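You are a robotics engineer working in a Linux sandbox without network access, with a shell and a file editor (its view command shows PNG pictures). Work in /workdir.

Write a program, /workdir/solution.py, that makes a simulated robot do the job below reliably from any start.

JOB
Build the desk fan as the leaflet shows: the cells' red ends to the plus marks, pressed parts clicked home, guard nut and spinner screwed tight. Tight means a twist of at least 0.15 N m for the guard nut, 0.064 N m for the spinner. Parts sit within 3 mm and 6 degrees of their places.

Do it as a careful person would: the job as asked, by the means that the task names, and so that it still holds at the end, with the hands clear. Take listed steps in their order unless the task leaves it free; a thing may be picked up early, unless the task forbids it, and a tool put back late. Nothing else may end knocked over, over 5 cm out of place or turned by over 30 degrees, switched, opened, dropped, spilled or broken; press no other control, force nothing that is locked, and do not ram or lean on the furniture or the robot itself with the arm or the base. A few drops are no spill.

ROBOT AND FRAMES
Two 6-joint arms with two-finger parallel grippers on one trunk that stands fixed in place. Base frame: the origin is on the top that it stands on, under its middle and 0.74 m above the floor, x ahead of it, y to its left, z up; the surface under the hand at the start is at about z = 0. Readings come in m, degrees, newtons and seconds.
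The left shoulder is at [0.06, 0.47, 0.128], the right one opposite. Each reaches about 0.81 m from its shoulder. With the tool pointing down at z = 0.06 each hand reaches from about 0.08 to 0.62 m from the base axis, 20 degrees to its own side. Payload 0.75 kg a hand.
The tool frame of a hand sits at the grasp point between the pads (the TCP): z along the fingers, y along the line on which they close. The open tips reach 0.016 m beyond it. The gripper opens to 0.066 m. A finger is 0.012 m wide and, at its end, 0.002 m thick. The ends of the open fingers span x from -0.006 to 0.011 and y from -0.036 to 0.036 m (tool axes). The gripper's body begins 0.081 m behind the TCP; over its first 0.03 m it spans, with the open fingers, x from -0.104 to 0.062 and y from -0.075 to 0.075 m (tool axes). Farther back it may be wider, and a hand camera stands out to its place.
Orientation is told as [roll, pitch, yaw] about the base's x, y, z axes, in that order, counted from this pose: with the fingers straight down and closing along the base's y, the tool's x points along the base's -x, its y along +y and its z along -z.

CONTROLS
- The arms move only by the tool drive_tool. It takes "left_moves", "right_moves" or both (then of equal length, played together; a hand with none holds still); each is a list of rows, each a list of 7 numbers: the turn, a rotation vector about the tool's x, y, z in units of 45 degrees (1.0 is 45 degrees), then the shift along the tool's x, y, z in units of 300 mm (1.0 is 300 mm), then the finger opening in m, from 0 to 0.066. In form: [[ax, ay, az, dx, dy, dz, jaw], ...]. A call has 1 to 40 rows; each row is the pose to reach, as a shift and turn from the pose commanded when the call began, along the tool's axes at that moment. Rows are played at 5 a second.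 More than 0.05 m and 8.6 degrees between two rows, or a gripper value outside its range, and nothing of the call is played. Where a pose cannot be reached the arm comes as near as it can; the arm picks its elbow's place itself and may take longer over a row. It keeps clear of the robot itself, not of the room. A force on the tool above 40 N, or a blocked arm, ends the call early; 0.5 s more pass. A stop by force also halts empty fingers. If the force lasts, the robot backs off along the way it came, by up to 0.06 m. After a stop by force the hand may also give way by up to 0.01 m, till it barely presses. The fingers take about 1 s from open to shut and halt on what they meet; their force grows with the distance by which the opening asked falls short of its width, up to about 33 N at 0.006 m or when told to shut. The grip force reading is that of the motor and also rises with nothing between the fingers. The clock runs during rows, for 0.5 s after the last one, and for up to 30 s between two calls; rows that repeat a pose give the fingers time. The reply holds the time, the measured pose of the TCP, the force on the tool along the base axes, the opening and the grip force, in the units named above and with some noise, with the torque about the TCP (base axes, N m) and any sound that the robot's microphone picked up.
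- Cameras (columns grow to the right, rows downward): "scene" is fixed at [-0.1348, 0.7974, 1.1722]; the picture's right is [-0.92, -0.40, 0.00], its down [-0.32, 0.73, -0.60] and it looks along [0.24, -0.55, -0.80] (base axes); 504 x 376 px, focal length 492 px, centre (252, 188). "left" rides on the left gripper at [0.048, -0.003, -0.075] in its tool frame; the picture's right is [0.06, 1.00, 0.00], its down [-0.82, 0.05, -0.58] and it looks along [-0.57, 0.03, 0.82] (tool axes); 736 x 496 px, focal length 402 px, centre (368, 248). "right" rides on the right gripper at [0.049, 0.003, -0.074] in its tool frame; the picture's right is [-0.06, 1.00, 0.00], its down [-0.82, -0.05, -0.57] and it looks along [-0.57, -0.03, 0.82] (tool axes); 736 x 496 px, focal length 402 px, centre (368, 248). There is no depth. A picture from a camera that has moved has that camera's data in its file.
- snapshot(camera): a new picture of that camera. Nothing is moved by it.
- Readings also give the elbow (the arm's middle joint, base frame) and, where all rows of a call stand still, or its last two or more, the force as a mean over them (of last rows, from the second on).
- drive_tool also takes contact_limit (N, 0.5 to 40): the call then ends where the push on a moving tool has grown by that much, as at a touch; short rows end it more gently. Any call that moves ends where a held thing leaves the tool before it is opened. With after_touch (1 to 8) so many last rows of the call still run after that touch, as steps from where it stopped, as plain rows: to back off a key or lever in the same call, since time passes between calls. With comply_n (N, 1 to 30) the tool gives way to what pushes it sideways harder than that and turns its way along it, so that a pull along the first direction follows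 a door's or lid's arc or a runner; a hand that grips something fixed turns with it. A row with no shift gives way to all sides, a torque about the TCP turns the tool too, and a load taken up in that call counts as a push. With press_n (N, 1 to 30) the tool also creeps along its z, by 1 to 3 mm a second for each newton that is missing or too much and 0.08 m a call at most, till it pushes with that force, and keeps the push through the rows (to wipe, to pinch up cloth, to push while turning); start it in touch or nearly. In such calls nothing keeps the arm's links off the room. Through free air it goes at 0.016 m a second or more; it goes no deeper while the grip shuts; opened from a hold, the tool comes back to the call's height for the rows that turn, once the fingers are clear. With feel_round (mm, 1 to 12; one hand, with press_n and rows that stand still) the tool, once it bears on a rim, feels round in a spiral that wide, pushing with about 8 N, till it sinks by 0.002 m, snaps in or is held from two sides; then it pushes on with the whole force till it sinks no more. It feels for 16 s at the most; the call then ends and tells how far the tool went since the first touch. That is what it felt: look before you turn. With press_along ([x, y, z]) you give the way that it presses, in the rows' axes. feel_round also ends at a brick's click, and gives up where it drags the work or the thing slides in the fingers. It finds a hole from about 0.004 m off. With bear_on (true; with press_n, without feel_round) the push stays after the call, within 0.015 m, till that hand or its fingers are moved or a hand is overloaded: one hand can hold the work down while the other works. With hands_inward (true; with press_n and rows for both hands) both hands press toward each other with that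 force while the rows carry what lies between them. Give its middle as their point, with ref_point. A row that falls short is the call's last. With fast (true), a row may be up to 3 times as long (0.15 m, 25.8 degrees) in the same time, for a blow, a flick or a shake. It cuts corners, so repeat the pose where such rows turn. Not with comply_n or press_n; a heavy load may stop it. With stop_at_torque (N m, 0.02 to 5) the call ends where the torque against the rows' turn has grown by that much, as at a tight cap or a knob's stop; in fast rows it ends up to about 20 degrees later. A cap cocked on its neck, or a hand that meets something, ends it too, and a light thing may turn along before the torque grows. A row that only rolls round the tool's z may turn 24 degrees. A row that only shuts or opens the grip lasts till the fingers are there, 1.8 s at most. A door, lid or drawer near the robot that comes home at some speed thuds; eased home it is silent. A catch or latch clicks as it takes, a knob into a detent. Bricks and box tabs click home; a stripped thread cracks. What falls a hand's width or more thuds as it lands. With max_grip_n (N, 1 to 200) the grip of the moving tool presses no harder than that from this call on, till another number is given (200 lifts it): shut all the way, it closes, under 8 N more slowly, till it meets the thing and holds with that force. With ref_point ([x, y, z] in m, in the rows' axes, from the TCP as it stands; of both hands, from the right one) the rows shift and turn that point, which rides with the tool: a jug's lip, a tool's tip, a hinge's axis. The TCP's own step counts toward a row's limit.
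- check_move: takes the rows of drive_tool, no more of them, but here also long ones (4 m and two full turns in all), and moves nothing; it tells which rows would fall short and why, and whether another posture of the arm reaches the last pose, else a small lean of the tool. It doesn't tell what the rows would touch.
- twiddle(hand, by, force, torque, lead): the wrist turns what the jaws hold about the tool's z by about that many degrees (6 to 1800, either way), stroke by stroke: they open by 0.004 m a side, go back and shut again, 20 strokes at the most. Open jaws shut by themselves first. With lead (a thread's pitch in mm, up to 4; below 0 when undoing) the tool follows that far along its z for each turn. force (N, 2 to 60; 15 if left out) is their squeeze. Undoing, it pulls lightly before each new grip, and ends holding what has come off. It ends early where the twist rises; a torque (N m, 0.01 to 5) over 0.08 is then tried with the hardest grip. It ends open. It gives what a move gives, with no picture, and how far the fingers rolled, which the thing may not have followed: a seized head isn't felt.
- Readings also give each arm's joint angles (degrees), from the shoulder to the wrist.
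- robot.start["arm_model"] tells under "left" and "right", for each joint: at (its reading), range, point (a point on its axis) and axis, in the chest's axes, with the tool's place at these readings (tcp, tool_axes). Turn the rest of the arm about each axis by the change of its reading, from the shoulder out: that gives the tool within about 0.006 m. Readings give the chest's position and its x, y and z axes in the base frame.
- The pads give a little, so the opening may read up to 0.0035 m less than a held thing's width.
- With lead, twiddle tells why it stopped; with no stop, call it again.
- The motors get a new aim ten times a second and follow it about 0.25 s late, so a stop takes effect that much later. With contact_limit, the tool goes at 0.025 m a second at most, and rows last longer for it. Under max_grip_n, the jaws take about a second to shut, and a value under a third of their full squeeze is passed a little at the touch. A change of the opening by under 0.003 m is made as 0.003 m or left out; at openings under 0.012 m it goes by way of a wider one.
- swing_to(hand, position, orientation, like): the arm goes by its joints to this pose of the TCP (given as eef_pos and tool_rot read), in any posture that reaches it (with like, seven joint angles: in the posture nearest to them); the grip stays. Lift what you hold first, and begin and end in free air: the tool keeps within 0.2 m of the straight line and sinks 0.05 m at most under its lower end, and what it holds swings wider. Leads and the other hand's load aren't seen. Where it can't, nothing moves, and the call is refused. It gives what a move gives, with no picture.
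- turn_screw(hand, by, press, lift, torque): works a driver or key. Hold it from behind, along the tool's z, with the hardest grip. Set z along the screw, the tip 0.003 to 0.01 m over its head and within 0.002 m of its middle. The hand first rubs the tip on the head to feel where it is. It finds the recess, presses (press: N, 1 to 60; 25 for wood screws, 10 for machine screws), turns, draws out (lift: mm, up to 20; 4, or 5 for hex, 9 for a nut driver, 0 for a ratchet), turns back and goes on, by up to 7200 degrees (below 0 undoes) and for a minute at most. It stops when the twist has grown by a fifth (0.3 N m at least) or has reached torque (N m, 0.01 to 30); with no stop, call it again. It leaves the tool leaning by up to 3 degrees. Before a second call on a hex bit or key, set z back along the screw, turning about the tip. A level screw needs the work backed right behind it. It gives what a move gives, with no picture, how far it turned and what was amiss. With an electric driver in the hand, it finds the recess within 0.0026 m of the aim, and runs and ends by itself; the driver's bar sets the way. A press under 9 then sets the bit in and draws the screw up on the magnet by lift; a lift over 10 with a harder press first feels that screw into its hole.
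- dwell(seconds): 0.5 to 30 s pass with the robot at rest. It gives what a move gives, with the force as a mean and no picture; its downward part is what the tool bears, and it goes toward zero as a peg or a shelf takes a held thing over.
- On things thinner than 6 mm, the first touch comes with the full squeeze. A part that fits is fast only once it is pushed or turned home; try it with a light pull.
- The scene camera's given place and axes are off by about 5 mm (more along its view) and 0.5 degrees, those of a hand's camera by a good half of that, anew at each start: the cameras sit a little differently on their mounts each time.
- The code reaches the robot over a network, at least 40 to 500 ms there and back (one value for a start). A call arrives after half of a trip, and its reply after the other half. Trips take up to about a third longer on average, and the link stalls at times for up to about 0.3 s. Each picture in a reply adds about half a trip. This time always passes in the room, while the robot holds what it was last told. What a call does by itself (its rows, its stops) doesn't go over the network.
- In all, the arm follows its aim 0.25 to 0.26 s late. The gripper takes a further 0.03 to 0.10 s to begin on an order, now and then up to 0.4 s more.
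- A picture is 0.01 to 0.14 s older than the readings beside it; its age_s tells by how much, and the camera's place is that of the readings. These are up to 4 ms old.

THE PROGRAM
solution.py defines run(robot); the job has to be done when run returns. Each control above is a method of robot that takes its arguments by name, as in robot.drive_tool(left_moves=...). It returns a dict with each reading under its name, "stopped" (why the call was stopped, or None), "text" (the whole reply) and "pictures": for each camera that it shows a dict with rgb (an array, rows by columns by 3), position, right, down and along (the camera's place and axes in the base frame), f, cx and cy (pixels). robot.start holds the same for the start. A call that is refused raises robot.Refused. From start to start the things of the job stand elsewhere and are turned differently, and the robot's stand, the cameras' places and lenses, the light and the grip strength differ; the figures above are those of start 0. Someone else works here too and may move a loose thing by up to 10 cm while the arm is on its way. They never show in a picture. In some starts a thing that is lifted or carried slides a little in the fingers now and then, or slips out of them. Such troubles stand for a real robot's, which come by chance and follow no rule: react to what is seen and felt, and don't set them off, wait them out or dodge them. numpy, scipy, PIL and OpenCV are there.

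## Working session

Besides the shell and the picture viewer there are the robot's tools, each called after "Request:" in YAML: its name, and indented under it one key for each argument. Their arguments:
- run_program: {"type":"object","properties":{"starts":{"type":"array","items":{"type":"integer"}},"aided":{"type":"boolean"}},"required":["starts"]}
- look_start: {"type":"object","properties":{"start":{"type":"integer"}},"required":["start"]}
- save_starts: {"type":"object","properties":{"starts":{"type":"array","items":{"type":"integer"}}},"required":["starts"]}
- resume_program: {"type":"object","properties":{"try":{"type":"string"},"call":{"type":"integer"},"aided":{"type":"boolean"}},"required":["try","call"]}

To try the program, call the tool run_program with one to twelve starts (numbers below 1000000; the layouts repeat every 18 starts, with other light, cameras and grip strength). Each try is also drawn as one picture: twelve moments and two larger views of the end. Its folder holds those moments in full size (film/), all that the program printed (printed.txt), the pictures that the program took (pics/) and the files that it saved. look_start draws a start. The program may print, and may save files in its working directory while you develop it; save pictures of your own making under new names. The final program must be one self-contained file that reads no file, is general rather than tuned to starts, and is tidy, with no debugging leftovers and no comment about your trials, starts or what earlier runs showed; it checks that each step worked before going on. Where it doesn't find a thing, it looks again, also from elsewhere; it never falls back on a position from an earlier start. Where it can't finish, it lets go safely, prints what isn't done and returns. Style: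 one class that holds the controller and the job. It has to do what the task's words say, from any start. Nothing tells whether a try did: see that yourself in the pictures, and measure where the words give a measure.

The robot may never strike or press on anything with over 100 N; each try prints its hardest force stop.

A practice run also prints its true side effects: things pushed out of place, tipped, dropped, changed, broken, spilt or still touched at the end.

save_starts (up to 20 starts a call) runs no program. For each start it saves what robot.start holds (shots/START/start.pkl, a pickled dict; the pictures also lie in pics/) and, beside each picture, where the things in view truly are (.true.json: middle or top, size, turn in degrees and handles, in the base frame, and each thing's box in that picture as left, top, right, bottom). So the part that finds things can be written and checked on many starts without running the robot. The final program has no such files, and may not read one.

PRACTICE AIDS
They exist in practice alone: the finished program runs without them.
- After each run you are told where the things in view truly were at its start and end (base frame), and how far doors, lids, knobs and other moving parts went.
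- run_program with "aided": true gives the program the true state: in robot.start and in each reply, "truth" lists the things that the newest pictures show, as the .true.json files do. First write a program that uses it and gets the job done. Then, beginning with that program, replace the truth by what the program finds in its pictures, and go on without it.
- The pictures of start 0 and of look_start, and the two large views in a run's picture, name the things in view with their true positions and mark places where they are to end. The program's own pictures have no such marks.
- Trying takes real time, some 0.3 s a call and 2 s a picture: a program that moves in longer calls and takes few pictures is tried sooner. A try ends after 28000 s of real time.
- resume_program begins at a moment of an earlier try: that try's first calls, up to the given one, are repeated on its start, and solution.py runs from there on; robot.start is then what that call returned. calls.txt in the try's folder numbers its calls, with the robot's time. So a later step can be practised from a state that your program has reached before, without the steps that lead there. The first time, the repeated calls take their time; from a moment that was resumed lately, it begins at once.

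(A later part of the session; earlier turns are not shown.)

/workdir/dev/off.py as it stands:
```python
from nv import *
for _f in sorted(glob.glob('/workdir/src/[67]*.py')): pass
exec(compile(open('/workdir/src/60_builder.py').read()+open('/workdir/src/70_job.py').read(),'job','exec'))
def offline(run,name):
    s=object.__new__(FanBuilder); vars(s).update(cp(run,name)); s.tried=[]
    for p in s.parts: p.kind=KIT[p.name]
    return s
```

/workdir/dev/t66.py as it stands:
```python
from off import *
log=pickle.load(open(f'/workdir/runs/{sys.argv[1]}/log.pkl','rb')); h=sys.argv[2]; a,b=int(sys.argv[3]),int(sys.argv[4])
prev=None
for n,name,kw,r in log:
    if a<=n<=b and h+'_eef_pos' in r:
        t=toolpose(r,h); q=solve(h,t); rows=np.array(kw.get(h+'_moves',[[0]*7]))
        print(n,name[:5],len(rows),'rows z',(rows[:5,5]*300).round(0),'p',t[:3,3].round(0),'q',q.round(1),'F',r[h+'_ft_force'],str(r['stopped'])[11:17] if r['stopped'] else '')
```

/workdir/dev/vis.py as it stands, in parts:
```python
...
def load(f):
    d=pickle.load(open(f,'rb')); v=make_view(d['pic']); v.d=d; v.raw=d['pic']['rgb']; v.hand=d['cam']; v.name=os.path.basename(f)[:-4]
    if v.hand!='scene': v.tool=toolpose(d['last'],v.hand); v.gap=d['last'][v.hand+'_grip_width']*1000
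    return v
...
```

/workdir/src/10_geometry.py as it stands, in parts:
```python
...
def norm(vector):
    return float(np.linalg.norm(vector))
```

```bash
cd /workdir/dev; export OMP_NUM_THREADS=1; cat > t85.py <<'EOF'
import sys,glob,pickle,numpy as np,re
TRUE = {'weighted foot':'foot','long cell':'cell','battery lid':'lid','speed knob':'knob','yoke':'yoke','motor pod':'pod','back guard':'back guard','guard nut':'nut','three-blade propeller':'propeller','spinner':'spinner','front guard':'front guard','rim clip':'clip','centre cap':'cap'}
for run in sorted(glob.glob('/workdir/runs/03[0234]_*')):
    last={}; out=[]
    for f in sorted(glob.glob(run+'/[0-9]*.pkl')):
        d=pickle.load(open(f,'rb')); now={}
        for t in d['truth'] or []:
            if t['name'] in TRUE: now.setdefault(TRUE[t['name']],[]).append(1000*np.array(t['centre']))
        for k,v in now.items():
            for p in v:
                old=last.setdefault(k,[]); 
                if len(old)<(2 if k in('cell','clip') else 1) and all(np.linalg.norm(p-o[0])>1 for o in old): old.append([p,False]); continue
                o=min(old,key=lambda o:np.linalg.norm(p-o[0])); dist=np.linalg.norm(p-o[0])
                if dist>9 and abs(p[2]-o[0][2])<4.5 and not o[1] and d['held']!=k and (p[2]<46): out.append('%s %s %.0f'%(f.split('/')[-1][:-4],k,dist))
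                o[0]=p; o[1]=d['held']==k
    print(run[-12:],'; '.join(out),flush=True)
EOF
python t85.py; grep -h "choose " ../runs/03[0234]*/dev.txt | grep -v "lean -\?0 " | awk '{print $6,$7}' | sed 's/ \[.*//' | sort | uniq -c; grep -h "choose " ../runs/03[234]*/dev.txt | grep -v "lean -\?0 " | cut -c1-140
```

```text
030_start271 052_l_lid0 cell 26; 053_l_lid0 cell 26; 053_l_lid0 cell 26; 054_l_lid0 cell 26; 054_l_lid0 cell 26; 055_l_lid0 cell 26; 055_l_lid0 cell 26; 056_l_lid0 cell 26; 056_l_lid0 cell 26; 057_l_lid0 cell 26; 057_l_lid0 cell 26; 058_l_knob0 cell 26; 058_l_knob0 cell 26; 059_l_knob0 cell 26; 059_l_knob0 cell 26; 060_l_knob0 cell 26; 060_l_knob0 cell 26; 061_l_knob0 cell 26; 061_l_knob0 cell 26; 062_l_knob0 cell 26; 062_l_knob0 cell 26; 063_l_knob0 cell 26; 063_l_knob0 cell 26; 064_r_yoke0 cell 26; 064_r_yoke0 cell 26; 065_r_yoke0 cell 26; 065_r_yoke0 cell 26; 066_r_yoke0 cell 26; 066_r_yoke0 cell 26; 067_r_yoke0 cell 26; 067_r_yoke0 cell 26; 068_r_yoke0 cell 26; 068_r_yoke0 cell 26; 069_r_yoke0 cell 26; 069_r_yoke0 cell 26; 070_r_pod0 cell 26; 070_r_pod0 cell 26; 071_r_pod0 cell 26; 071_r_pod0 cell 26; 072_r_pod0 cell 26; 072_r_pod0 cell 26; 073_r_pod0 cell 26; 073_r_pod0 cell 26; 074_r_pod0 cell 26; 074_r_pod0 cell 26; 075_r_pod0 cell 26; 075_r_pod0 cell 26; 076_l_backguard0 cell 26; 076_l_backguard0 cell 26; 077_l_backguard0 cell 26; 077_l_backguard0 cell 26; 078_l_backguard0 cell 26; 078_l_backguard0 cell 26; 079_l_backguard0 cell 26; 079_l_backguard0 cell 26; 080_l_backguard0 cell 26; 080_l_backguard0 cell 26; 081_l_backguard0 cell 26; 081_l_backguard0 cell 26; 082_r_nut0 cell 26; 082_r_nut0 cell 26; 083_r_nut0 cell 26; 083_r_nut0 cell 26; 084_r_nut0 cell 26; 084_r_nut0 cell 26; 085_r_nut0 cell 26; 085_r_nut0 cell 26; 086_r_nut0 cell 26; 086_r_nut0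 cell 26; 087_r_nut0 cell 26; 087_r_nut0 cell 26; 088_r_nut0 cell 26; 088_r_nut0 cell 26; 089_r_nut0 cell 26; 089_r_nut0 cell 26; 090_r_nut0 cell 25; 090_r_nut0 cell 26; 091_r_nut0 cell 26; 091_r_nut0 cell 26; 092_r_nut0 cell 26; 092_r_nut0 cell 27; 093_r_nut0 cell 27; 093_r_nut0 cell 27; 094_r_nut0 cell 27; 094_r_nut0 cell 27; 095_r_nut0 cell 27; 095_r_nut0 cell 27; 096_r_nut0 cell 27; 096_r_nut0 cell 27; 097_r_nut0 cell 27; 097_r_nut0 cell 27; 098_l_propeller0 cell 27; 098_l_propeller0 cell 27; 099_l_propeller0 propeller 65; 099_l_propeller0 cell 27; 099_l_propeller0 cell 27; 100_l_propeller0 cell 27; 100_l_propeller0 cell 27; 101_l_propeller0 cell 27; 101_l_propeller0 cell 27; 102_l_propeller0 cell 27; 102_l_propeller0 cell 27; 103_l_propeller0 cell 27; 103_l_propeller0 cell 27; 104_l_propeller0 cell 27; 104_l_propeller0 cell 27; 105_l_propeller0 cell 27; 105_l_propeller0 cell 27; 106_l_propeller0 cell 27; 106_l_propeller0 cell 27; 107_l_propeller0 cell 27; 107_l_propeller0 cell 27; 108_r_spinner0 cell 27; 108_r_spinner0 cell 27; 109_r_spinner0 cell 27; 109_r_spinner0 cell 27; 110_r_spinner0 cell 27; 110_r_spinner0 cell 27; 111_r_spinner0 cell 27; 111_r_spinner0 cell 27; 112_r_spinner0 cell 27; 112_r_spinner0 cell 27; 113_r_spinner0 cell 27; 113_r_spinner0 cell 27; 114_r_spinner0 cell 27; 114_r_spinner0 cell 27; 115_r_spinner0 cell 27; 115_r_spinner0 cell 27; 116_r_spinner0 cell 27; 116_r_spinner0 cell 27; 117_r_spinner0 cell 27; 117_r_spinner0 cell 27; 118_r_spinner0 cell 27; 118_r_spinner0 cell 27; 119_r_spinner0 cell 27; 119_r_spinner0 cell 27; 120_r_spinner0 cell 26; 120_r_spinner0 cell 27; 121_r_spinner0 cell 27; 121_r_spinner0 cell 27; 122_r_spinner0 cell 27; 122_r_spinner0 cell 27; 123_r_spinner0 cell 27; 123_r_spinner0 cell 27; 124_r_frontguard0 cell 27; 124_r_frontguard0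 cell 27; 125_r_frontguard0 cell 27; 125_r_frontguard0 cell 27; 126_r_frontguard0 cell 27; 126_r_frontguard0 cell 27; 127_r_frontguard0 cell 27; 127_r_frontguard0 cell 27; 128_r_frontguard0 cell 27; 128_r_frontguard0 cell 27; 129_r_frontguard0 cell 27; 129_r_frontguard0 cell 27; 130_r_frontguard0 cell 27; 130_r_frontguard0 cell 27; 131_r_clip0 cell 27; 131_r_clip0 cell 27; 132_r_clip0 cell 27; 132_r_clip0 cell 27; 133_r_clip0 cell 27; 133_r_clip0 cell 27; 134_r_clip0 cell 27; 134_r_clip0 cell 27; 135_r_clip0 cell 27; 135_r_clip0 cell 27; 136_r_clip0 cell 27; 136_r_clip0 cell 27; 137_r_clip0 cell 27; 137_r_clip0 cell 27; 138_l_clip0 cell 27; 138_l_clip0 cell 27; 139_l_clip0 cell 27; 139_l_clip0 cell 27; 140_r_clip1 cell 27; 140_r_clip1 cell 27; 141_r_clip1 cell 27; 141_r_clip1 cell 27; 142_r_clip1 cell 27; 142_r_clip1 cell 27; 143_r_clip1 cell 27; 143_r_clip1 cell 27; 144_r_clip1 cell 27; 144_r_clip1 cell 27; 145_r_clip1 cell 27; 145_r_clip1 cell 27; 146_r_clip1 cell 27; 146_r_clip1 cell 27; 147_l_clip1 cell 27; 147_l_clip1 cell 27; 148_l_clip1 cell 27; 148_l_clip1 cell 27; 149_r_cap0 cell 27; 149_r_cap0 cell 27; 150_r_cap0 cell 27; 150_r_cap0 cell 27; 151_r_cap0 cell 27; 151_r_cap0 cell 27; 152_r_cap0 cell 27; 152_r_cap0 cell 27; 153_r_cap0 cell 27; 153_r_cap0 cell 27; 154_r_cap0 cell 27; 154_r_cap0 cell 27
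030_start275 038_l_cell0 foot 80; 069_l_lid0 cell 27; 070_l_lid0 cell 27; 070_l_lid0 cell 27; 071_l_lid0 cell 27; 071_l_lid0 cell 27; 072_l_lid0 cell 27; 072_l_lid0 cell 27; 073_l_lid0 cell 27; 073_l_lid0 cell 27; 074_l_lid0 cell 27; 074_l_lid0 cell 27; 075_l_knob0 cell 29; 075_l_knob0 cell 27; 076_l_knob0 cell 27; 076_l_knob0 cell 27; 077_l_knob0 cell 27; 077_l_knob0 cell 27; 078_l_knob0 cell 27; 078_l_knob0 cell 27; 079_l_knob0 cell 27; 079_l_knob0 cell 27; 080_l_knob0 cell 27; 080_l_knob0 cell 27; 081_l_yoke0 cell 27; 081_l_yoke0 cell 27; 082_l_yoke0 cell 27; 082_l_yoke0 cell 27; 083_l_yoke0 cell 27; 083_l_yoke0 cell 27; 084_l_yoke0 cell 27; 084_l_yoke0 cell 27; 085_l_yoke0 cell 27; 085_l_yoke0 cell 27; 086_l_yoke0 cell 27; 086_l_yoke0 cell 27; 087_r_pod0 cell 26; 087_r_pod0 cell 27; 088_r_pod0 cell 27; 088_r_pod0 cell 27; 089_r_pod0 cell 27; 089_r_pod0 cell 27; 090_r_pod0 cell 27; 090_r_pod0 cell 27; 091_r_pod0 cell 27; 091_r_pod0 cell 27; 092_l_backguard0 cell 28; 092_l_backguard0 cell 27; 093_l_backguard0 cell 27; 093_l_backguard0 cell 27; 094_l_backguard0 cell 27; 094_l_backguard0 cell 27; 095_l_backguard0 cell 27; 095_l_backguard0 cell 27; 096_l_backguard0 cell 27; 096_l_backguard0 cell 27; 097_l_backguard0 cell 26; 097_l_backguard0 cell 27; 098_l_backguard0 cell 27; 098_l_backguard0 cell 27; 099_l_backguard0 cell 27; 099_l_backguard0 cell 27; 100_l_backguard0 cell 27; 100_l_backguard0 cell 27; 101_l_backguard0 cell 27; 101_l_backguard0 cell 27; 102_l_backguard0 cell 27; 102_l_backguard0 cell 27; 103_l_backguard0 cell 27; 103_l_backguard0 cell 27; 104_l_backguard0 cell 27; 104_l_backguard0 cell 27; 105_l_backguard0 cell 27; 105_l_backguard0 cell 27; 106_r_backguard0 cell 27; 106_r_backguard0 cell 27; 107_r_backguard0 cell 27; 107_r_backguard0 cell 27; 108_r_backguard0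 cell 27; 108_r_backguard0 cell 27; 109_r_backguard0 cell 27; 109_r_backguard0 cell 27; 110_r_backguard0 cell 27; 110_r_backguard0 cell 27; 111_r_backguard0 cell 27; 111_r_backguard0 cell 27; 112_r_backguard0 cell 27; 112_r_backguard0 cell 27; 113_r_backguard0 cell 27; 113_r_backguard0 cell 27; 114_r_backguard0 cell 27; 114_r_backguard0 cell 27; 115_r_backguard0 cell 27; 115_r_backguard0 cell 27; 116_r_backguard0 cell 27; 116_r_backguard0 cell 27; 117_r_backguard0 cell 27; 117_r_backguard0 cell 27; 118_r_backguard0 cell 27; 118_r_backguard0 cell 27; 119_r_backguard0 cell 27; 119_r_backguard0 cell 27; 120_l_backguard0 cell 27; 120_l_backguard0 cell 27; 121_l_backguard0 cell 27; 121_l_backguard0 cell 27; 122_l_backguard0 cell 27; 122_l_backguard0 cell 27; 123_l_backguard0 cell 27; 123_l_backguard0 cell 27; 124_l_backguard0 cell 27; 124_l_backguard0 cell 27; 125_l_backguard0 cell 27; 125_l_backguard0 cell 27; 126_l_backguard0 cell 27; 126_l_backguard0 cell 27; 127_l_backguard0 cell 27; 127_l_backguard0 cell 27; 128_l_backguard0 cell 27; 128_l_backguard0 cell 27; 129_r_backguard0 cell 27; 129_r_backguard0 cell 27; 130_r_backguard0 cell 27; 130_r_backguard0 cell 27; 131_r_backguard0 cell 27; 131_r_backguard0 cell 27; 132_r_backguard0 cell 27; 132_r_backguard0 cell 27; 133_r_backguard0 cell 27; 133_r_backguard0 cell 27; 134_r_backguard0 cell 27; 134_r_backguard0 cell 27; 135_r_backguard0 cell 27; 135_r_backguard0 cell 27; 136_l_backguard0 cell 27; 136_l_backguard0 cell 27; 137_l_backguard0 cell 27; 137_l_backguard0 cell 27; 138_l_backguard0 cell 27; 138_l_backguard0 cell 27; 139_l_backguard0 cell 27; 139_l_backguard0 cell 27; 140_l_backguard0 cell 27; 140_l_backguard0 cell 27; 141_l_backguard0 cell 27; 141_l_backguard0 cell 27; 142_l_backguard0 cell 27; 142_l_backguard0 cell 27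; 143_l_backguard0 cell 27; 143_l_backguard0 cell 27; 144_l_backguard0 cell 27; 144_l_backguard0 cell 27; 145_r_backguard0 cell 27; 145_r_backguard0 cell 27; 146_r_backguard0 cell 27; 146_r_backguard0 cell 27; 147_r_backguard0 cell 27; 147_r_backguard0 cell 27; 148_r_backguard0 cell 27; 148_r_backguard0 cell 27; 149_r_backguard0 cell 27; 149_r_backguard0 cell 27; 150_r_backguard0 cell 26; 150_r_backguard0 cell 27; 151_r_backguard0 cell 27; 151_r_backguard0 cell 27; 152_l_backguard0 cell 27; 152_l_backguard0 cell 27; 153_l_backguard0 cell 27; 153_l_backguard0 cell 27; 154_l_backguard0 cell 27; 154_l_backguard0 cell 27; 155_l_backguard0 cell 27; 155_l_backguard0 cell 27; 156_l_backguard0 cell 27; 156_l_backguard0 cell 27; 157_l_backguard0 cell 27; 157_l_backguard0 cell 27; 158_l_backguard0 cell 27; 158_l_backguard0 cell 27; 159_l_backguard0 cell 27; 159_l_backguard0 cell 27; 160_l_backguard0 cell 27; 160_l_backguard0 cell 27; 161_r_backguard0 cell 27; 161_r_backguard0 cell 27; 162_r_backguard0 cell 27; 162_r_backguard0 cell 27; 163_r_backguard0 cell 27; 163_r_backguard0 cell 27; 164_r_backguard0 cell 27; 164_r_backguard0 cell 27; 165_r_backguard0 cell 27; 165_r_backguard0 cell 27; 166_r_backguard0 cell 26; 166_r_backguard0 cell 27; 167_r_nut0 cell 27; 167_r_nut0 cell 27; 168_r_nut0 cell 27; 168_r_nut0 cell 27; 169_r_nut0 cell 27; 169_r_nut0 cell 27; 170_r_nut0 cell 27; 170_r_nut0 cell 27; 171_r_nut0 cell 27; 171_r_nut0 cell 27; 172_r_nut0 cell 27; 172_r_nut0 cell 28; 173_l_nut0 cell 28; 173_l_nut0 cell 28; 174_l_nut0 cell 23; 174_l_nut0 cell 26; 175_l_nut0 cell 23; 175_l_nut0 cell 28; 176_l_nut0 cell 25; 176_l_nut0 cell 26; 177_l_nut0 cell 24; 177_l_nut0 cell 27; 178_l_nut0 cell 25; 178_l_nut0 cell 27; 179_l_nut0 cell 19; 179_l_nut0 cell 27; 180_l_nut0 cell 27; 180_l_nut0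 cell 27; 181_l_nut0 cell 27; 181_l_nut0 cell 27; 182_l_nut0 cell 27; 182_l_nut0 cell 27; 183_l_nut0 cell 27; 183_l_nut0 cell 27; 184_l_nut0 cell 27; 184_l_nut0 cell 27; 185_l_nut0 cell 27; 185_l_nut0 cell 27; 186_l_nut0 cell 27; 186_l_nut0 cell 27; 187_l_nut0 cell 27; 187_l_nut0 cell 27
030_start277 051_l_lid0 cell 27; 052_l_lid0 cell 27; 052_l_lid0 cell 27; 053_l_lid0 cell 27; 053_l_lid0 cell 27; 054_l_lid0 cell 27; 054_l_lid0 cell 27; 055_l_lid0 cell 27; 055_l_lid0 cell 27; 056_l_lid0 cell 27; 056_l_lid0 cell 27; 057_l_knob0 cell 27; 057_l_knob0 cell 27; 058_l_knob0 cell 27; 058_l_knob0 cell 27; 059_l_knob0 cell 27; 059_l_knob0 cell 27; 060_l_knob0 cell 27; 060_l_knob0 cell 27; 061_l_knob0 cell 27; 061_l_knob0 cell 27; 062_l_knob0 cell 27; 062_l_knob0 cell 27; 063_r_yoke0 cell 27; 063_r_yoke0 cell 27; 064_r_yoke0 cell 27; 064_r_yoke0 cell 27; 065_r_yoke0 cell 27; 065_r_yoke0 cell 27; 066_r_yoke0 cell 27; 066_r_yoke0 cell 27; 067_r_yoke0 cell 27; 067_r_yoke0 cell 27; 068_r_yoke0 cell 27; 068_r_yoke0 cell 27; 069_r_pod0 cell 27; 069_r_pod0 cell 27; 070_r_pod0 cell 27; 070_r_pod0 cell 27; 071_r_pod0 cell 27; 071_r_pod0 cell 27; 072_r_pod0 cell 27; 072_r_pod0 cell 27; 073_r_pod0 cell 27; 073_r_pod0 cell 27; 074_r_pod0 cell 27; 074_r_pod0 cell 27; 075_l_backguard0 cell 27; 075_l_backguard0 cell 27; 076_l_backguard0 cell 27; 076_l_backguard0 cell 27; 077_l_backguard0 cell 27; 077_l_backguard0 cell 27; 078_l_backguard0 cell 27; 078_l_backguard0 cell 27; 079_l_backguard0 cell 27; 079_l_backguard0 cell 27; 080_l_backguard0 cell 27; 080_l_backguard0 cell 27; 081_r_nut0 cell 27; 081_r_nut0 cell 27; 082_r_nut0 cell 27; 082_r_nut0 cell 27; 082_r_nut0 nut 57; 083_r_nut0 cell 27; 083_r_nut0 cell 27; 084_r_nut0 cell 27; 084_r_nut0 cell 27; 085_r_nut0 cell 27; 085_r_nut0 cell 27; 086_r_nut0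 cell 27; 086_r_nut0 cell 27; 087_r_nut0 cell 27; 087_r_nut0 cell 27; 088_r_nut0 cell 27; 088_r_nut0 cell 27; 089_r_nut0 cell 27; 089_r_nut0 cell 27; 090_r_nut0 cell 27; 090_r_nut0 cell 27; 091_r_nut0 cell 27; 091_r_nut0 cell 27; 092_r_nut0 cell 27; 092_r_nut0 cell 27; 093_r_nut0 cell 27; 093_r_nut0 cell 27; 094_r_nut0 cell 27; 094_r_nut0 cell 27; 095_r_nut0 cell 27; 095_r_nut0 cell 27; 096_r_nut0 cell 28; 096_r_nut0 cell 27; 097_r_nut0 cell 26; 097_r_nut0 cell 26; 098_r_nut0 cell 27; 098_r_nut0 cell 27; 099_r_nut0 cell 27; 099_r_nut0 cell 27; 100_l_propeller0 cell 27; 100_l_propeller0 cell 27; 101_l_propeller0 cell 27; 101_l_propeller0 cell 27; 102_l_propeller0 cell 27; 102_l_propeller0 cell 27; 103_l_propeller0 cell 27; 103_l_propeller0 cell 27; 104_l_propeller0 cell 27; 104_l_propeller0 cell 27; 105_l_propeller0 cell 27; 105_l_propeller0 cell 27; 106_l_propeller0 cell 27; 106_l_propeller0 cell 27; 107_r_spinner0 cell 27; 107_r_spinner0 cell 27; 108_r_spinner0 cell 27; 108_r_spinner0 cell 27; 109_r_spinner0 cell 27; 109_r_spinner0 cell 27; 110_r_spinner0 cell 27; 110_r_spinner0 cell 27; 111_r_spinner0 cell 27; 111_r_spinner0 cell 27; 112_r_spinner0 cell 27; 112_r_spinner0 cell 27; 113_r_spinner0 cell 27; 113_r_spinner0 cell 27; 114_r_spinner0 cell 27; 114_r_spinner0 cell 27; 115_r_spinner0 cell 27; 115_r_spinner0 cell 27; 116_r_spinner0 cell 27; 116_r_spinner0 cell 27; 117_r_spinner0 cell 27; 117_r_spinner0 cell 27; 118_r_spinner0 cell 27; 118_r_spinner0 cell 27; 119_r_spinner0 cell 27; 119_r_spinner0 cell 27; 120_r_spinner0 cell 27; 120_r_spinner0 cell 27; 121_r_spinner0 cell 27; 121_r_spinner0 cell 27; 122_r_spinner0 cell 28; 122_r_spinner0 cell 27; 123_r_frontguard0 cell 27; 123_r_frontguard0 cell 27; 124_r_frontguard0 cell 27; 124_r_frontguard0 cell 27; 125_r_frontguard0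 cell 27; 125_r_frontguard0 cell 27; 126_r_frontguard0 cell 27; 126_r_frontguard0 cell 27; 127_r_frontguard0 cell 27; 127_r_frontguard0 cell 27; 128_r_frontguard0 cell 27; 128_r_frontguard0 cell 27; 129_r_frontguard0 cell 27; 129_r_frontguard0 cell 27; 130_r_clip0 cell 27; 130_r_clip0 cell 27; 131_r_clip0 cell 27; 131_r_clip0 cell 27; 132_r_clip0 cell 27; 132_r_clip0 cell 27; 133_r_clip0 cell 27; 133_r_clip0 cell 27; 134_r_clip0 cell 27; 134_r_clip0 cell 27; 135_r_clip0 cell 27; 135_r_clip0 cell 27; 136_r_clip0 cell 27; 136_r_clip0 cell 27; 137_l_clip0 cell 27; 137_l_clip0 cell 27; 138_l_clip0 cell 27; 138_l_clip0 cell 27; 139_r_clip1 cell 27; 139_r_clip1 cell 27; 140_r_clip1 cell 27; 140_r_clip1 cell 27; 141_r_clip1 cell 27; 141_r_clip1 cell 27; 142_r_clip1 cell 27; 142_r_clip1 cell 27; 143_r_clip1 cell 27; 143_r_clip1 cell 27; 144_r_clip1 cell 27; 144_r_clip1 cell 27; 145_r_clip1 cell 27; 145_r_clip1 cell 27; 146_l_clip1 cell 27; 146_l_clip1 cell 27; 147_l_clip1 cell 27; 147_l_clip1 cell 27; 148_r_cap0 cell 27; 148_r_cap0 cell 27; 149_r_cap0 cell 27; 149_r_cap0 cell 27; 150_r_cap0 cell 27; 150_r_cap0 cell 27; 151_r_cap0 cell 27; 151_r_cap0 cell 27; 152_r_cap0 cell 27; 152_r_cap0 cell 27; 153_r_cap0 cell 27; 153_r_cap0 cell 27
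030_start278 
030_start279 043_l_lid0 cell 27; 044_l_lid0 cell 27; 044_l_lid0 cell 27; 045_l_lid0 cell 27; 045_l_lid0 cell 27; 046_l_lid0 cell 27; 046_l_lid0 cell 27; 047_l_lid0 cell 27; 047_l_lid0 cell 27; 048_l_lid0 cell 27; 048_l_lid0 cell 27; 049_l_knob0 cell 27; 049_l_knob0 cell 27; 050_l_knob0 cell 27; 050_l_knob0 cell 27; 051_l_knob0 cell 27; 051_l_knob0 cell 27; 052_l_knob0 cell 27; 052_l_knob0 cell 27; 053_l_knob0 cell 27; 053_l_knob0 cell 27; 054_l_knob0 cell 27; 054_l_knob0 cell 27; 055_r_yoke0 cell 27; 055_r_yoke0 cell 27; 056_r_yoke0 cell 27; 056_r_yoke0 cell 27; 057_r_yoke0 cell 27; 057_r_yoke0 cell 27; 058_r_yoke0 cell 27; 058_r_yoke0 cell 27; 059_r_yoke0 cell 27; 059_r_yoke0 cell 27; 060_r_yoke0 cell 27; 060_r_yoke0 cell 27; 061_r_pod0 cell 27; 061_r_pod0 cell 27; 062_r_pod0 cell 27; 062_r_pod0 cell 27; 063_r_pod0 cell 27; 063_r_pod0 cell 27; 064_r_pod0 cell 27; 064_r_pod0 cell 27; 065_r_pod0 cell 27; 065_r_pod0 cell 27; 066_r_pod0 cell 27; 066_r_pod0 cell 27; 067_l_backguard0 cell 27; 067_l_backguard0 cell 27; 068_l_backguard0 cell 27; 068_l_backguard0 cell 27; 069_l_backguard0 cell 27; 069_l_backguard0 cell 27; 070_l_backguard0 cell 27; 070_l_backguard0 cell 27; 071_l_backguard0 cell 27; 071_l_backguard0 cell 27; 072_l_backguard0 cell 27; 072_l_backguard0 cell 27; 073_r_nut0 cell 27; 073_r_nut0 cell 27; 074_r_nut0 cell 27; 074_r_nut0 cell 27; 075_r_nut0 cell 27; 075_r_nut0 cell 27; 076_r_nut0 cell 27; 076_r_nut0 cell 27; 077_r_nut0 cell 27; 077_r_nut0 cell 27; 078_r_nut0 cell 27; 078_r_nut0 cell 27; 079_r_nut0 cell 27; 079_r_nut0 cell 27; 080_r_nut0 cell 27; 080_r_nut0 cell 27; 081_r_nut0 cell 27; 081_r_nut0 cell 27; 082_r_nut0 cell 27; 082_r_nut0 cell 27; 083_r_nut0 cell 27; 083_r_nut0 cell 27; 084_r_nut0 cell 27; 084_r_nut0 cell 27; 085_r_nut0 cell 28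; 085_r_nut0 cell 27; 086_r_nut0 cell 27; 086_r_nut0 cell 27; 087_r_nut0 cell 27; 087_r_nut0 cell 27; 088_r_nut0 cell 27; 088_r_nut0 cell 27; 089_l_propeller0 cell 27; 089_l_propeller0 cell 27; 090_l_propeller0 cell 27; 090_l_propeller0 cell 27; 091_l_propeller0 cell 27; 091_l_propeller0 cell 27; 092_l_propeller0 cell 27; 092_l_propeller0 cell 27; 093_l_propeller0 cell 27; 093_l_propeller0 cell 27; 094_l_propeller0 cell 27; 094_l_propeller0 cell 27; 095_l_propeller0 cell 27; 095_l_propeller0 cell 27; 096_r_spinner0 cell 27; 096_r_spinner0 cell 27; 097_r_spinner0 cell 27; 097_r_spinner0 cell 27; 098_r_spinner0 cell 27; 098_r_spinner0 cell 27; 099_r_spinner0 cell 27; 099_r_spinner0 cell 27; 100_r_spinner0 cell 27; 100_r_spinner0 cell 27; 101_r_spinner0 cell 27; 101_r_spinner0 cell 27; 102_r_spinner0 cell 27; 102_r_spinner0 cell 27; 103_r_spinner0 cell 27; 103_r_spinner0 cell 27; 104_r_spinner0 cell 27; 104_r_spinner0 cell 27; 105_r_spinner0 cell 27; 105_r_spinner0 cell 27; 106_r_spinner0 cell 27; 106_r_spinner0 cell 27; 107_r_spinner0 cell 27; 107_r_spinner0 cell 27; 108_r_spinner0 cell 28; 108_r_spinner0 cell 27; 109_r_spinner0 cell 27; 109_r_spinner0 cell 27; 110_r_spinner0 cell 27; 110_r_spinner0 cell 27; 111_r_spinner0 cell 27; 111_r_spinner0 cell 27; 112_r_frontguard0 cell 27; 112_r_frontguard0 cell 27; 113_r_frontguard0 cell 27; 113_r_frontguard0 cell 27; 114_r_frontguard0 cell 27; 114_r_frontguard0 cell 27; 115_r_frontguard0 cell 27; 115_r_frontguard0 cell 27; 116_r_frontguard0 cell 27; 116_r_frontguard0 cell 27; 117_r_frontguard0 cell 27; 117_r_frontguard0 cell 27; 118_r_frontguard0 cell 27; 118_r_frontguard0 cell 27; 119_r_frontguard0 cell 27; 119_r_frontguard0 cell 27; 120_r_frontguard0 cell 27; 120_r_frontguard0 cell 27; 121_r_frontguard0 cell 27; 121_r_frontguard0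 cell 27; 122_r_frontguard0 cell 27; 122_r_frontguard0 cell 27; 123_r_frontguard0 cell 27; 123_r_frontguard0 cell 27; 124_r_frontguard0 cell 27; 124_r_frontguard0 cell 27; 125_r_frontguard0 cell 27; 125_r_frontguard0 cell 27; 126_r_frontguard0 cell 27; 126_r_frontguard0 cell 27; 127_r_clip0 cell 27; 127_r_clip0 cell 27; 128_r_clip0 cell 27; 128_r_clip0 cell 27; 129_r_clip0 cell 27; 129_r_clip0 cell 27; 130_r_clip0 cell 27; 130_r_clip0 cell 27; 131_r_clip0 cell 27; 131_r_clip0 cell 27; 132_r_clip0 cell 27; 132_r_clip0 cell 27; 133_l_clip0 cell 27; 133_l_clip0 cell 27; 134_l_clip0 cell 27; 134_l_clip0 cell 27; 135_r_clip1 cell 27; 135_r_clip1 cell 27; 136_r_clip1 cell 27; 136_r_clip1 cell 27; 137_r_clip1 cell 27; 137_r_clip1 cell 27; 138_r_clip1 cell 27; 138_r_clip1 cell 27; 139_r_clip1 cell 27; 139_r_clip1 cell 27; 140_r_clip1 cell 27; 140_r_clip1 cell 27; 141_r_clip1 cell 27; 141_r_clip1 cell 27; 142_l_clip1 cell 27; 142_l_clip1 cell 27; 143_l_clip1 cell 27; 143_l_clip1 cell 27; 144_r_cap0 cell 27; 144_r_cap0 cell 27; 145_r_cap0 cell 27; 145_r_cap0 cell 27; 146_r_cap0 cell 27; 146_r_cap0 cell 27; 147_r_cap0 cell 27; 147_r_cap0 cell 27; 148_r_cap0 cell 27; 148_r_cap0 cell 27; 149_r_cap0 cell 27; 149_r_cap0 cell 27
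< truncated lines 6-32 >
...p0 cell 27; 145_r_cap0 cell 27; 145_r_cap0 cell 27; 146_r_cap0 cell 27; 146_r_cap0 cell 27
034_start358 036_l_cell0 foot 30; 042_l_cell0 cell 79; 043_l_cell0 cell 79; 043_l_cell0 cell 79; 044_l_cell0 cell 79; 044_l_cell0 cell 79; 056_l_cell1 cell 28; 057_l_cell1 cell 28; 057_l_cell1 cell 28; 058_l_cell1 cell 28; 058_l_cell1 cell 28; 059_l_cell1 cell 28; 059_l_cell1 cell 28; 060_l_cell1 cell 28; 060_l_cell1 cell 28; 061_l_cell1 cell 28; 061_l_cell1 cell 28; 062_l_cell1 cell 28; 062_l_cell1 cell 28; 063_l_cell1 cell 28; 063_l_cell1 cell 28; 073_r_lid0 cell 27; 074_r_lid0 cell 27; 074_r_lid0 cell 27; 075_r_lid0 cell 27; 075_r_lid0 cell 27; 076_r_lid0 cell 27; 076_r_lid0 cell 27; 077_r_lid0 cell 27; 077_r_lid0 cell 27; 078_r_lid0 cell 27; 078_r_lid0 cell 27; 079_r_knob0 cell 27; 079_r_knob0 cell 27; 080_r_knob0 cell 27; 080_r_knob0 cell 27; 081_r_knob0 cell 27; 081_r_knob0 cell 27; 082_r_knob0 cell 27; 082_r_knob0 cell 27; 083_r_knob0 cell 27; 083_r_knob0 cell 27; 084_r_knob0 cell 27; 084_r_knob0 cell 27; 085_r_yoke0 cell 27; 085_r_yoke0 cell 27; 086_r_yoke0 cell 27; 086_r_yoke0 cell 27; 087_r_yoke0 cell 27; 087_r_yoke0 cell 27; 088_r_yoke0 cell 27; 088_r_yoke0 cell 27; 089_r_yoke0 cell 27; 089_r_yoke0 cell 27; 090_r_yoke0 cell 27; 090_r_yoke0 cell 27; 091_r_pod0 cell 27; 091_r_pod0 cell 27; 092_r_pod0 cell 27; 092_r_pod0 cell 27; 093_r_pod0 cell 27; 093_r_pod0 cell 27; 094_r_pod0 cell 27; 094_r_pod0 cell 27; 095_r_pod0 cell 27; 095_r_pod0 cell 27; 096_r_pod0 cell 27; 096_r_pod0 cell 27; 097_l_backguard0 cell 27; 097_l_backguard0 cell 26; 098_l_backguard0 cell 26; 098_l_backguard0 cell 26; 099_l_backguard0 cell 26; 099_l_backguard0 cell 26; 100_l_backguard0 cell 26; 100_l_backguard0 cell 26; 101_l_backguard0 cell 26; 101_l_backguard0 cell 26; 102_l_backguard0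 cell 26; 102_l_backguard0 cell 26; 103_r_nut0 cell 26; 103_r_nut0 cell 26; 104_r_nut0 cell 26; 104_r_nut0 cell 26; 105_r_nut0 cell 26; 105_r_nut0 cell 26; 106_r_nut0 cell 26; 106_r_nut0 cell 26; 107_r_nut0 cell 26; 107_r_nut0 cell 26; 108_r_nut0 cell 27; 108_r_nut0 cell 27; 109_r_nut0 cell 27; 109_r_nut0 cell 27; 110_r_nut0 cell 27; 110_r_nut0 cell 27; 111_r_nut0 cell 27; 111_r_nut0 cell 27; 112_r_nut0 cell 27; 112_r_nut0 cell 26; 113_r_nut0 cell 27; 113_r_nut0 cell 27; 114_r_nut0 cell 27; 114_r_nut0 cell 27; 115_r_nut0 cell 27; 115_r_nut0 cell 27; 116_r_nut0 cell 27; 116_r_nut0 cell 27; 117_r_nut0 cell 27; 117_r_nut0 cell 27; 118_r_nut0 cell 27; 118_r_nut0 cell 27; 119_l_propeller0 cell 27; 119_l_propeller0 cell 27; 120_l_propeller0 cell 27; 120_l_propeller0 cell 27; 121_l_propeller0 cell 27; 121_l_propeller0 cell 27; 122_l_propeller0 cell 27; 122_l_propeller0 cell 27; 123_l_propeller0 cell 27; 123_l_propeller0 cell 27; 124_l_propeller0 cell 27; 124_l_propeller0 cell 27; 125_l_propeller0 cell 27; 125_l_propeller0 cell 27; 126_r_spinner0 cell 27; 126_r_spinner0 cell 27; 127_r_spinner0 cell 27; 127_r_spinner0 cell 27; 128_r_spinner0 cell 27; 128_r_spinner0 cell 27; 129_r_spinner0 cell 27; 129_r_spinner0 cell 27; 130_r_spinner0 cell 27; 130_r_spinner0 cell 27; 131_r_spinner0 cell 27; 131_r_spinner0 cell 27; 132_r_spinner0 cell 27; 132_r_spinner0 cell 27; 133_r_spinner0 cell 27; 133_r_spinner0 cell 27; 134_r_spinner0 cell 27; 134_r_spinner0 cell 27; 135_r_spinner0 cell 27; 135_r_spinner0 cell 27; 136_r_spinner0 cell 27; 136_r_spinner0 cell 27; 137_r_spinner0 cell 27; 137_r_spinner0 cell 27; 138_r_spinner0 cell 27; 138_r_spinner0 cell 27; 139_r_spinner0 cell 28; 139_r_spinner0 cell 27; 140_r_spinner0 cell 27; 140_r_spinner0 cell 27; 141_r_spinner0 cell 27; 141_r_spinner0 cell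 27; 142_r_spinner0 cell 27; 142_r_spinner0 cell 27; 143_r_frontguard0 cell 27; 143_r_frontguard0 cell 27; 144_r_frontguard0 cell 27; 144_r_frontguard0 cell 27; 145_r_frontguard0 cell 27; 145_r_frontguard0 cell 27; 146_r_frontguard0 cell 27; 146_r_frontguard0 cell 27; 147_r_frontguard0 cell 27; 147_r_frontguard0 cell 27; 148_r_frontguard0 cell 27; 148_r_frontguard0 cell 27; 149_r_frontguard0 cell 27; 149_r_frontguard0 cell 27; 150_r_clip0 cell 27; 150_r_clip0 cell 27; 151_r_clip0 cell 27; 151_r_clip0 cell 27; 152_r_clip0 cell 27; 152_r_clip0 cell 27; 153_r_clip0 cell 27; 153_r_clip0 cell 27; 154_r_clip0 cell 27; 154_r_clip0 cell 27; 155_r_clip0 cell 27; 155_r_clip0 cell 27; 156_r_clip0 cell 27; 156_r_clip0 cell 27; 157_r_clip0 foot 39; 157_r_clip0 cell 70; 157_r_clip0 cell 28; 157_r_clip0 lid 49; 157_r_clip0 knob 78; 158_l_clip0 cell 28; 158_l_clip0 cell 28; 159_l_clip0 cell 28; 159_l_clip0 cell 28; 160_l_clip0 cell 28; 160_l_clip0 cell 28; 161_r_clip0 cell 28; 161_r_clip0 cell 28; 162_r_clip0 cell 28; 162_r_clip0 cell 28; 163_r_clip0 cell 28; 163_r_clip0 cell 27; 164_r_clip0 cell 27; 164_r_clip0 cell 27; 165_r_clip0 cell 27; 165_r_clip0 cell 27; 166_r_clip0 cell 27; 166_r_clip0 cell 27; 167_r_clip0 cell 27; 167_r_clip0 cell 27; 168_r_clip0 cell 27; 168_r_clip0 cell 27; 169_r_clip0 cell 27; 169_r_clip0 cell 27; 170_r_clip0 cell 27; 170_r_clip0 cell 26; 171_r_clip0 cell 26; 171_r_clip0 cell 26; 172_r_clip0 cell 26; 172_r_clip0 cell 26; 173_r_clip0 cell 26; 173_r_clip0 cell 26; 174_r_clip0 cell 27; 174_r_clip0 cell 28; 175_r_clip0 cell 28; 175_r_clip0 cell 28; 176_r_clip0 cell 28; 176_r_clip0 cell 28; 177_r_clip0 cell 28; 177_r_clip0 cell 27; 178_r_clip0 cell 27; 178_r_clip0 cell 27; 179_r_clip0 cell 27; 179_r_clip0 cell 27; 180_r_clip0 cell 27; 180_r_clip0 cell 27; 181_r_clip0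 cell 27; 181_r_clip0 cell 27; 182_r_clip0 cell 27; 182_r_clip0 cell 27; 183_r_clip0 cell 27; 183_r_clip0 cell 27; 184_r_clip0 cell 27; 184_r_clip0 cell 27; 185_r_clip0 cell 28; 185_r_clip0 cell 27; 186_r_clip0 cell 27; 186_r_clip0 cell 27
034_start359 013_r_place_foot lid 59
      6 cap
     22 cell
     10 clip
     11 foot
      1 lid
      3 nut
      2 pod
      1 yoke
[155 t309 r475 p36] choose cell [222.3 497.    0. ] NONE met 5
[171 t319 r484 p36] choose cell [222.3 497.    0. ] left lean 30 gap 38 score 6.3 q [ 34.  -1. 143. -20.  64. -25.] met 7
[442 t710 r798 p77] choose nut [ 605.7 -236.3    0. ] right lean 10 gap 58 score 8.2 q [  25.   48.   54.   -5.   68. -154.]
[163 t292 r468 p39] choose cell [ 93.2 351.1   0. ] NONE
[166 t295 r471 p39] choose cell [ 93.2 351.1   0. ] left lean 20 gap 38 score 7.0 q [-71. -11. 150.  -2.  61.  -4.]
[985 t1631 r1860 p144] choose cap [103.2  14.1   0. ] left lean 30 gap 50 score -1.8 q [ -78.   16.  118.  -35.   22. -124.]
[991 t1648 r1873 p146] choose cap [103.3  14.3   0. ] left lean 20 gap 50 score 5.1 q [-82.  19. 109. -10.  33.  23.]
[59 t126 r288 p17] choose foot [370.9  27.    0. ] left lean 10 gap 44 score 10.1 q [-50.  43.  60.  -8.  70.  50.]
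[950 t1562 r1774 p132] choose clip [495.7 -52.7   0. ] right lean 10 gap 35 score 8.4 q [44. 52. 47. -1. 71.  4.]
[89 t176 r311 p22] choose foot [431.4  84.2   0. ] left lean 10 gap 44 score 11.1 q [-41.  40.  66.  -7.  66.  41.]
[364 t590 r733 p65] choose pod [ 624.4 -210.3    0. ] right lean 20 gap 66 score 6.2 q [26. 46. 55. -5. 59. 14.]
[53 t120 r274 p17] choose foot [406.2  23.2   0. ] left lean 20 gap 44 score 7.4 q [-44.  45.  59. -18.  65.  60.]
[80 t166 r333 p22] choose foot [440.    0.9   0. ] right lean 30 gap 44 score 5.1 q [ 42.  46.  60.  26.  55. -56.]
[984 t1744 r1978 p142] choose cap [ 600.2 -265.     0. ] right lean 10 gap 58 score 10.8 q [21. 45. 61. -1. 64.  3.]
[152 t278 r448 p36] choose cell [222.5 497.4   0. ] NONE met 5
[168 t286 r455 p36] choose cell [222.5 497.4   0. ] left lean 30 gap 38 score 6.3 q [ 34.  -1. 143. -20.  64. -25.] met 7
[525 t748 r847 p97] choose nut [ 605.8 -235.9    0. ] right lean 10 gap 58 score 8.2 q [  25.   49.   54.   -5.   68. -153.]
[151 t277 r468 p36] choose cell [ 94.1 350.7   0. ] NONE
[154 t280 r470 p36] choose cell [ 94.1 350.7   0. ] left lean 20 gap 38 score 7.0 q [-70. -11. 149.  -2.  61.  -4.]
[988 t1670 r1911 p143] choose cap [103.2  14.    0. ] left lean 20 gap 50 score 6.1 q [-82.  19. 109. -11.  33.  25.]
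[981 t1749 r2115 p131] choose clip [465.4   9.1   0. ] left lean 10 gap 35 score 7.0 q [-49.  55.  40.   2.  75.  -9.]
[144 t320 r365 p36] choose cell [ 74.  120.7   0. ] left lean 10 gap 38 score 11.5 q [-87.   6. 126.  -1.  38.   4.]
[75 t177 r275 p25] choose cell [97.4 59.8  0. ] NONE
[75 t177 r275 p25] choose cell [97.4 59.8  0. ] left lean 20 gap 38 score 4.0 q [-89.  11. 121.  16.  30. 143.]
[1083 t1786 r2082 p144] choose clip [ 282.8 -320.6    0. ] right lean 10 gap 35 score 11.5 q [ 34.   5. 127.  -1.  58.  -3.]
[1074 t1996 r2288 p150] choose clip [ 249.  -429.5    0. ] right lean 10 gap 35 score 11.4 q [ 13.  -7. 142.  -1.  55.  -6.]
[832 t1586 r1642 p124] choose clip [465.6   9.6   0. ] left lean 10 gap 35 score 7.0 q [-49.  55.  40.   2.  75.  -9.]
[75 t207 r307 p25] choose cell [97.1 59.6  0. ] NONE
[75 t207 r307 p25] choose cell [97.1 59.6  0. ] left lean 20 gap 38 score 3.7 q [-89.  12. 121.  16.  30. 143.]
[942 t1934 r1776 p128] choose clip [ 282.7 -321.     0. ] right lean 10 gap 35 score 11.5 q [ 34.   5. 127.  -1.  58.  -4.]
[192 t333 r415 p51] choose cell [ 93.5 351.    0. ] NONE
[196 t339 r418 p51] choose cell [ 93.5 351.    0. ] left lean 20 gap 38 score 7.0 q [-71. -11. 150.  -2.  61.  -4.]
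[1000 t1690 r1697 p157] choose cap [103.1  13.7   0. ] left lean 20 gap 50 score 1.5 q [ -81.   18.  110.  -13.   33. -149.]
[50 t119 r259 p17] choose foot [370.6  26.7   0. ] left lean 10 gap 44 score 10.1 q [-50.  43.  60.  -8.  70.  50.]
[846 t1451 r1486 p119] choose clip [495.8 -53.1   0. ] right lean 10 gap 35 score 8.4 q [44. 52. 47. -1. 71.  4.]
[56 t123 r249 p17] choose foot [384.1  10.8   0. ] left lean 10 gap 44 score 8.4 q [ -50.   46.   55.   -7.   71. -137.]
[158 t296 r399 p36] choose cell [492.9 -18.1   0. ] NONE
[158 t296 r399 p36] choose cell [492.9 -18.1   0. ] right lean 20 gap 38 score 5.7 q [ 42.  52.  48.  14.  65. -43.]
[315 t507 r562 p56] choose lid [206.9 357.1   0. ] left lean 10 gap 66 score 6.6 q [-28. -12. 147. -10.  52. -44.] met 2
[274 t477 r517 p57] choose yoke [ 44.2 -99.6   0. ] right lean 10 gap 42 score 10.6 q [ 86.  13. 114.  12.  54.  86.]
[886 t1590 r1578 p130] choose clip [ 163.2 -379.     0. ] right lean 20 gap 35 score 8.8 q [ 41.  -9. 147.   0.  62.   1.] met 3
[72 t168 r290 p22] choose foot [440.3   2.1   0. ] right lean 30 gap 44 score 5.1 q [ 42.  46.  59.  25.  56. -56.]
```

```bash
cd /workdir/dev; export OMP_NUM_THREADS=1; sed -n '226,246p' ../runs/034_start353/dev.txt | cut -c1-220; python t66.py 034_start353 left 855 863;  python t66.py 034_start353 right 855 863
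```

```text
[828 t1337 r1371 p118]   stroke False 0.04 -145:0.04 -142:0.03 -139:0.04 -136:0.08 -133:0.04 120:0.05 [-1.4  0.  -0.8]
[833 t1344 r1379 p119]   fan  back  0.99/350 prope 0.88/76 spinn 0.91/183 [-0.1 -0.1  0.  -0. ] miss spinner [-0.2 -0.2  0.4  0.2  0.1 -0. ] rise 4.34
[843 t1357 r1386 p119]   sink 10 [0.4 0.1 1.1]
[847 t1375 r1407 p119]   stroke False 0.04 120:0.04 [-0.9  0.1 -1. ]
[852 t1382 r1413 p120]   fan  back  0.99/349 prope 0.83/76 spinn 0.93/183 [ 0.1  0.  -0.   0.1] miss spinner [-0.2 -0.2  0.5  0.1 -0.  -0. ] rise 3.63
   #859 drive_tool {'heard': 'pop'}
[859 t1404 r1434 p120]   stroke False 0.04 120:0.04 [ 1.  -1.6 -1.8]
   #861 drive_tool {'heard': 'snap'}
[864 t1412 r1440 p121]   fan  back  0.99/343 prope 0.96/71 spinn 0.89/175 [-0.1  0.  -0.1  0.2] miss spinner [-0.2 -0.2  0.7  0.2 -0.   0. ] rise 2.98
[876 t1438 r1465 p121]   stroke False 0.04 120:0.01 [-1.1 -0.2 -0.6]
[881 t1446 r1471 p122]   fan  back  0.99/348 prope 0.91/76 spinn 0.94/183 [-0.2 -0.3 -0.   0.1] miss spinner [-0.3 -0.2  0.4  0.2  0.1  0. ] rise 2.46
[893 t1475 r1498 p122]   stroke False 0.04 120:0.06 [-0.6 -0.  -0.7]
[898 t1482 r1503 p123]   fan  back  0.99/350 prope 0.91/78 spinn 0.93/183 [-0.1  0.1  0.1 -0. ] miss spinner [-0.4 -0.1  0.4  0.4  0.5  0. ] rise 1.81
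   #904 drive_tool {'heard': 'pop'}
[904 t1504 r1526 p123]   stroke False 0.04 120:0.06 [ 1.5 -1.1 -1.6]
   #906 drive_tool {'heard': 'snap'}
[909 t1511 r1532 p124]   fan  back  0.99/347 prope 0.86/74 spinn 0.88/180 [-0.1 -0.   0.2  0.1] miss spinner [-0.3 -0.2  0.8  0.2  0.2 -0. ] rise 1.16
[922 t1542 r1558 p124]   stroke False 0.04 120:0.00 [ 0.3 -0.1 -1.4]
[927 t1549 r1564 p125]   fan  back  1.00/350 prope 0.88/76 spinn 0.89/183 [-0.  -0.2 -0.1  0. ] miss spinner [-0.3 -0.2  0.7  0.2  0.1 -0. ] rise 0.62
[937 t1570 r1584 p125]   stroke False 0.04 120:0.05 [ 0.  -0.  -0.7]
[942 t1578 r1590 p126]   fan  back  0.97/350 prope 0.95/76 spinn 0.91/183 [ 0.   0.  -0.2 -0.1] miss spinner [-0.3 -0.2  0.3  0.2  0.2 -0. ] rise 0.04
855 drive 1 rows z [0] p [280. 436. 206.] q [ -7.1 -26.  119.5  -1.8  86.  -10. ] F [1.4, 0.8, 0.4] 
856 drive 1 rows z [0] p [280. 436. 206.] q [ -7.1 -26.  119.5  -1.8  86.  -10. ] F [0.8, -0.1, 0.7] 
857 drive 1 rows z [0] p [280. 436. 206.] q [ -7.1 -26.  119.5  -1.8  86.  -10. ] F [0.9, -0.2, 0.6] 
858 drive 1 rows z [0] p [280. 436. 206.] q [ -7.1 -26.  119.5  -1.8  86.  -10. ] F [-0.5, 0.6, 1.6] 
859 drive 1 rows z [0] p [280. 436. 206.] q [ -7.1 -26.  119.5  -1.8  86.1 -10. ] F [0.0, 0.1, 0.2] 
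860 drive 1 rows z [0] p [280. 436. 206.] q [ -7.1 -26.  119.5  -1.8  86.1 -10. ] F [0.4, 0.1, 0.1] 
861 drive 1 rows z [0] p [280. 436. 206.] q [ -7.1 -26.  119.5  -1.8  86.1 -10. ] F [0.3, 0.0, -0.9] 
862 drive 1 rows z [0] p [280. 436. 206.] q [ -7.1 -26.  119.5  -1.8  86.1 -10. ] F [0.7, 0.6, 0.1] 
863 drive 1 rows z [0] p [280. 436. 206.] q [ -7.1 -26.  119.5  -1.8  86.1 -10. ] F [-0.2, 0.1, -0.6] 
855 drive 3 rows z [-0. -0. -0.] p [229.  -9. 153.] q [  70.8   27.9   64.5   -2.5   88.  -147.6] F [0.3, 0.3, -1.4] 
856 drive 2 rows z [0. 0.] p [229. -10. 153.] q [  70.9   27.9   64.5   -2.4   88.3 -147.7] F [1.9, 4.6, -0.6] 
857 drive 5 rows z [ 6. 11. 16. 16. 16.] p [229.  -9. 153.] q [  70.9   27.9   64.5   -2.5   88.3 -147.6] F [5.3, 12.6, 16.3] 
858 drive 5 rows z [1. 3. 4. 4. 4.] p [228. -10. 153.] q [  71.    27.8   64.7   -2.6   88.1 -147.5] F [2.6, 3.1, 13.3] 
859 drive 37 rows z [0. 0. 0. 0. 0.] p [230. -11. 151.] q [ 70.9  27.9  64.9  -2.8  88.1 119.8] F [-0.2, -4.2, 7.6] 
860 drive 5 rows z [-2. -4. -6. -6. -6.] p [230. -11. 151.] q [ 70.9  27.9  64.9  -2.8  88.2 119.9] F [4.5, 6.5, 10.8] 
861 drive 2 rows z [0. 0.] p [228. -12. 149.] q [ 71.   28.   65.1  -2.8  88.2 119.8] F [2.0, 2.3, 4.1] 
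862 drive 3 rows z [-28. -28. -16.] p [226. -12. 156.] q [ 71.2  27.8  64.2  -2.9  89.6 120.1] F [3.5, 7.1, 1.0] 
863 drive 15 rows z [0. 0. 0. 0. 0.] p [228. -13. 156.] q [  71.    27.8   64.2   -2.9   89.6 -150. ] F [1.9, 2.7, 1.3] 
```

```bash
cd /workdir/dev; export OMP_NUM_THREADS=1; sed -i "s/and (p\[2\]<46): out/and (p[2]<46) and not (k=='cell' and p[2]>15): out/" t85.py; python t85.py | cut -c1-170 | awk 'NF>1'
```

```text
030_start271 099_l_propeller0 propeller 65
030_start275 038_l_cell0 foot 80
030_start277 082_r_nut0 nut 57
030_start281 032_l_cell0 foot 14; 050_r_cell0 cell 310; 051_l_cell0 cell 310; 051_l_cell0 cell 310; 052_l_cell0 cell 310; 052_l_cell0 cell 310; 058_l_cell0 cell 311; 059_
030_start283 037_l_cell1 foot 14
030_start286 027_r_place_foot foot 44
033_start328 017_l_place_foot cell 67; 018_l_place_foot cell 67; 018_l_place_foot cell 67; 019_l_place_foot cell 67; 019_l_place_foot cell 67; 020_l_place_foot cell 67; 0
033_start330 039_l_cell1 cell 70
034_start356 018_l_place_foot nut 98
034_start357 032_l_cell0 cell 64
034_start358 036_l_cell0 foot 30; 042_l_cell0 cell 79; 043_l_cell0 cell 79; 043_l_cell0 cell 79; 044_l_cell0 cell 79; 044_l_cell0 cell 79; 157_r_clip0 foot 39; 157_r_clip
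034_start359 013_r_place_foot lid 59
```

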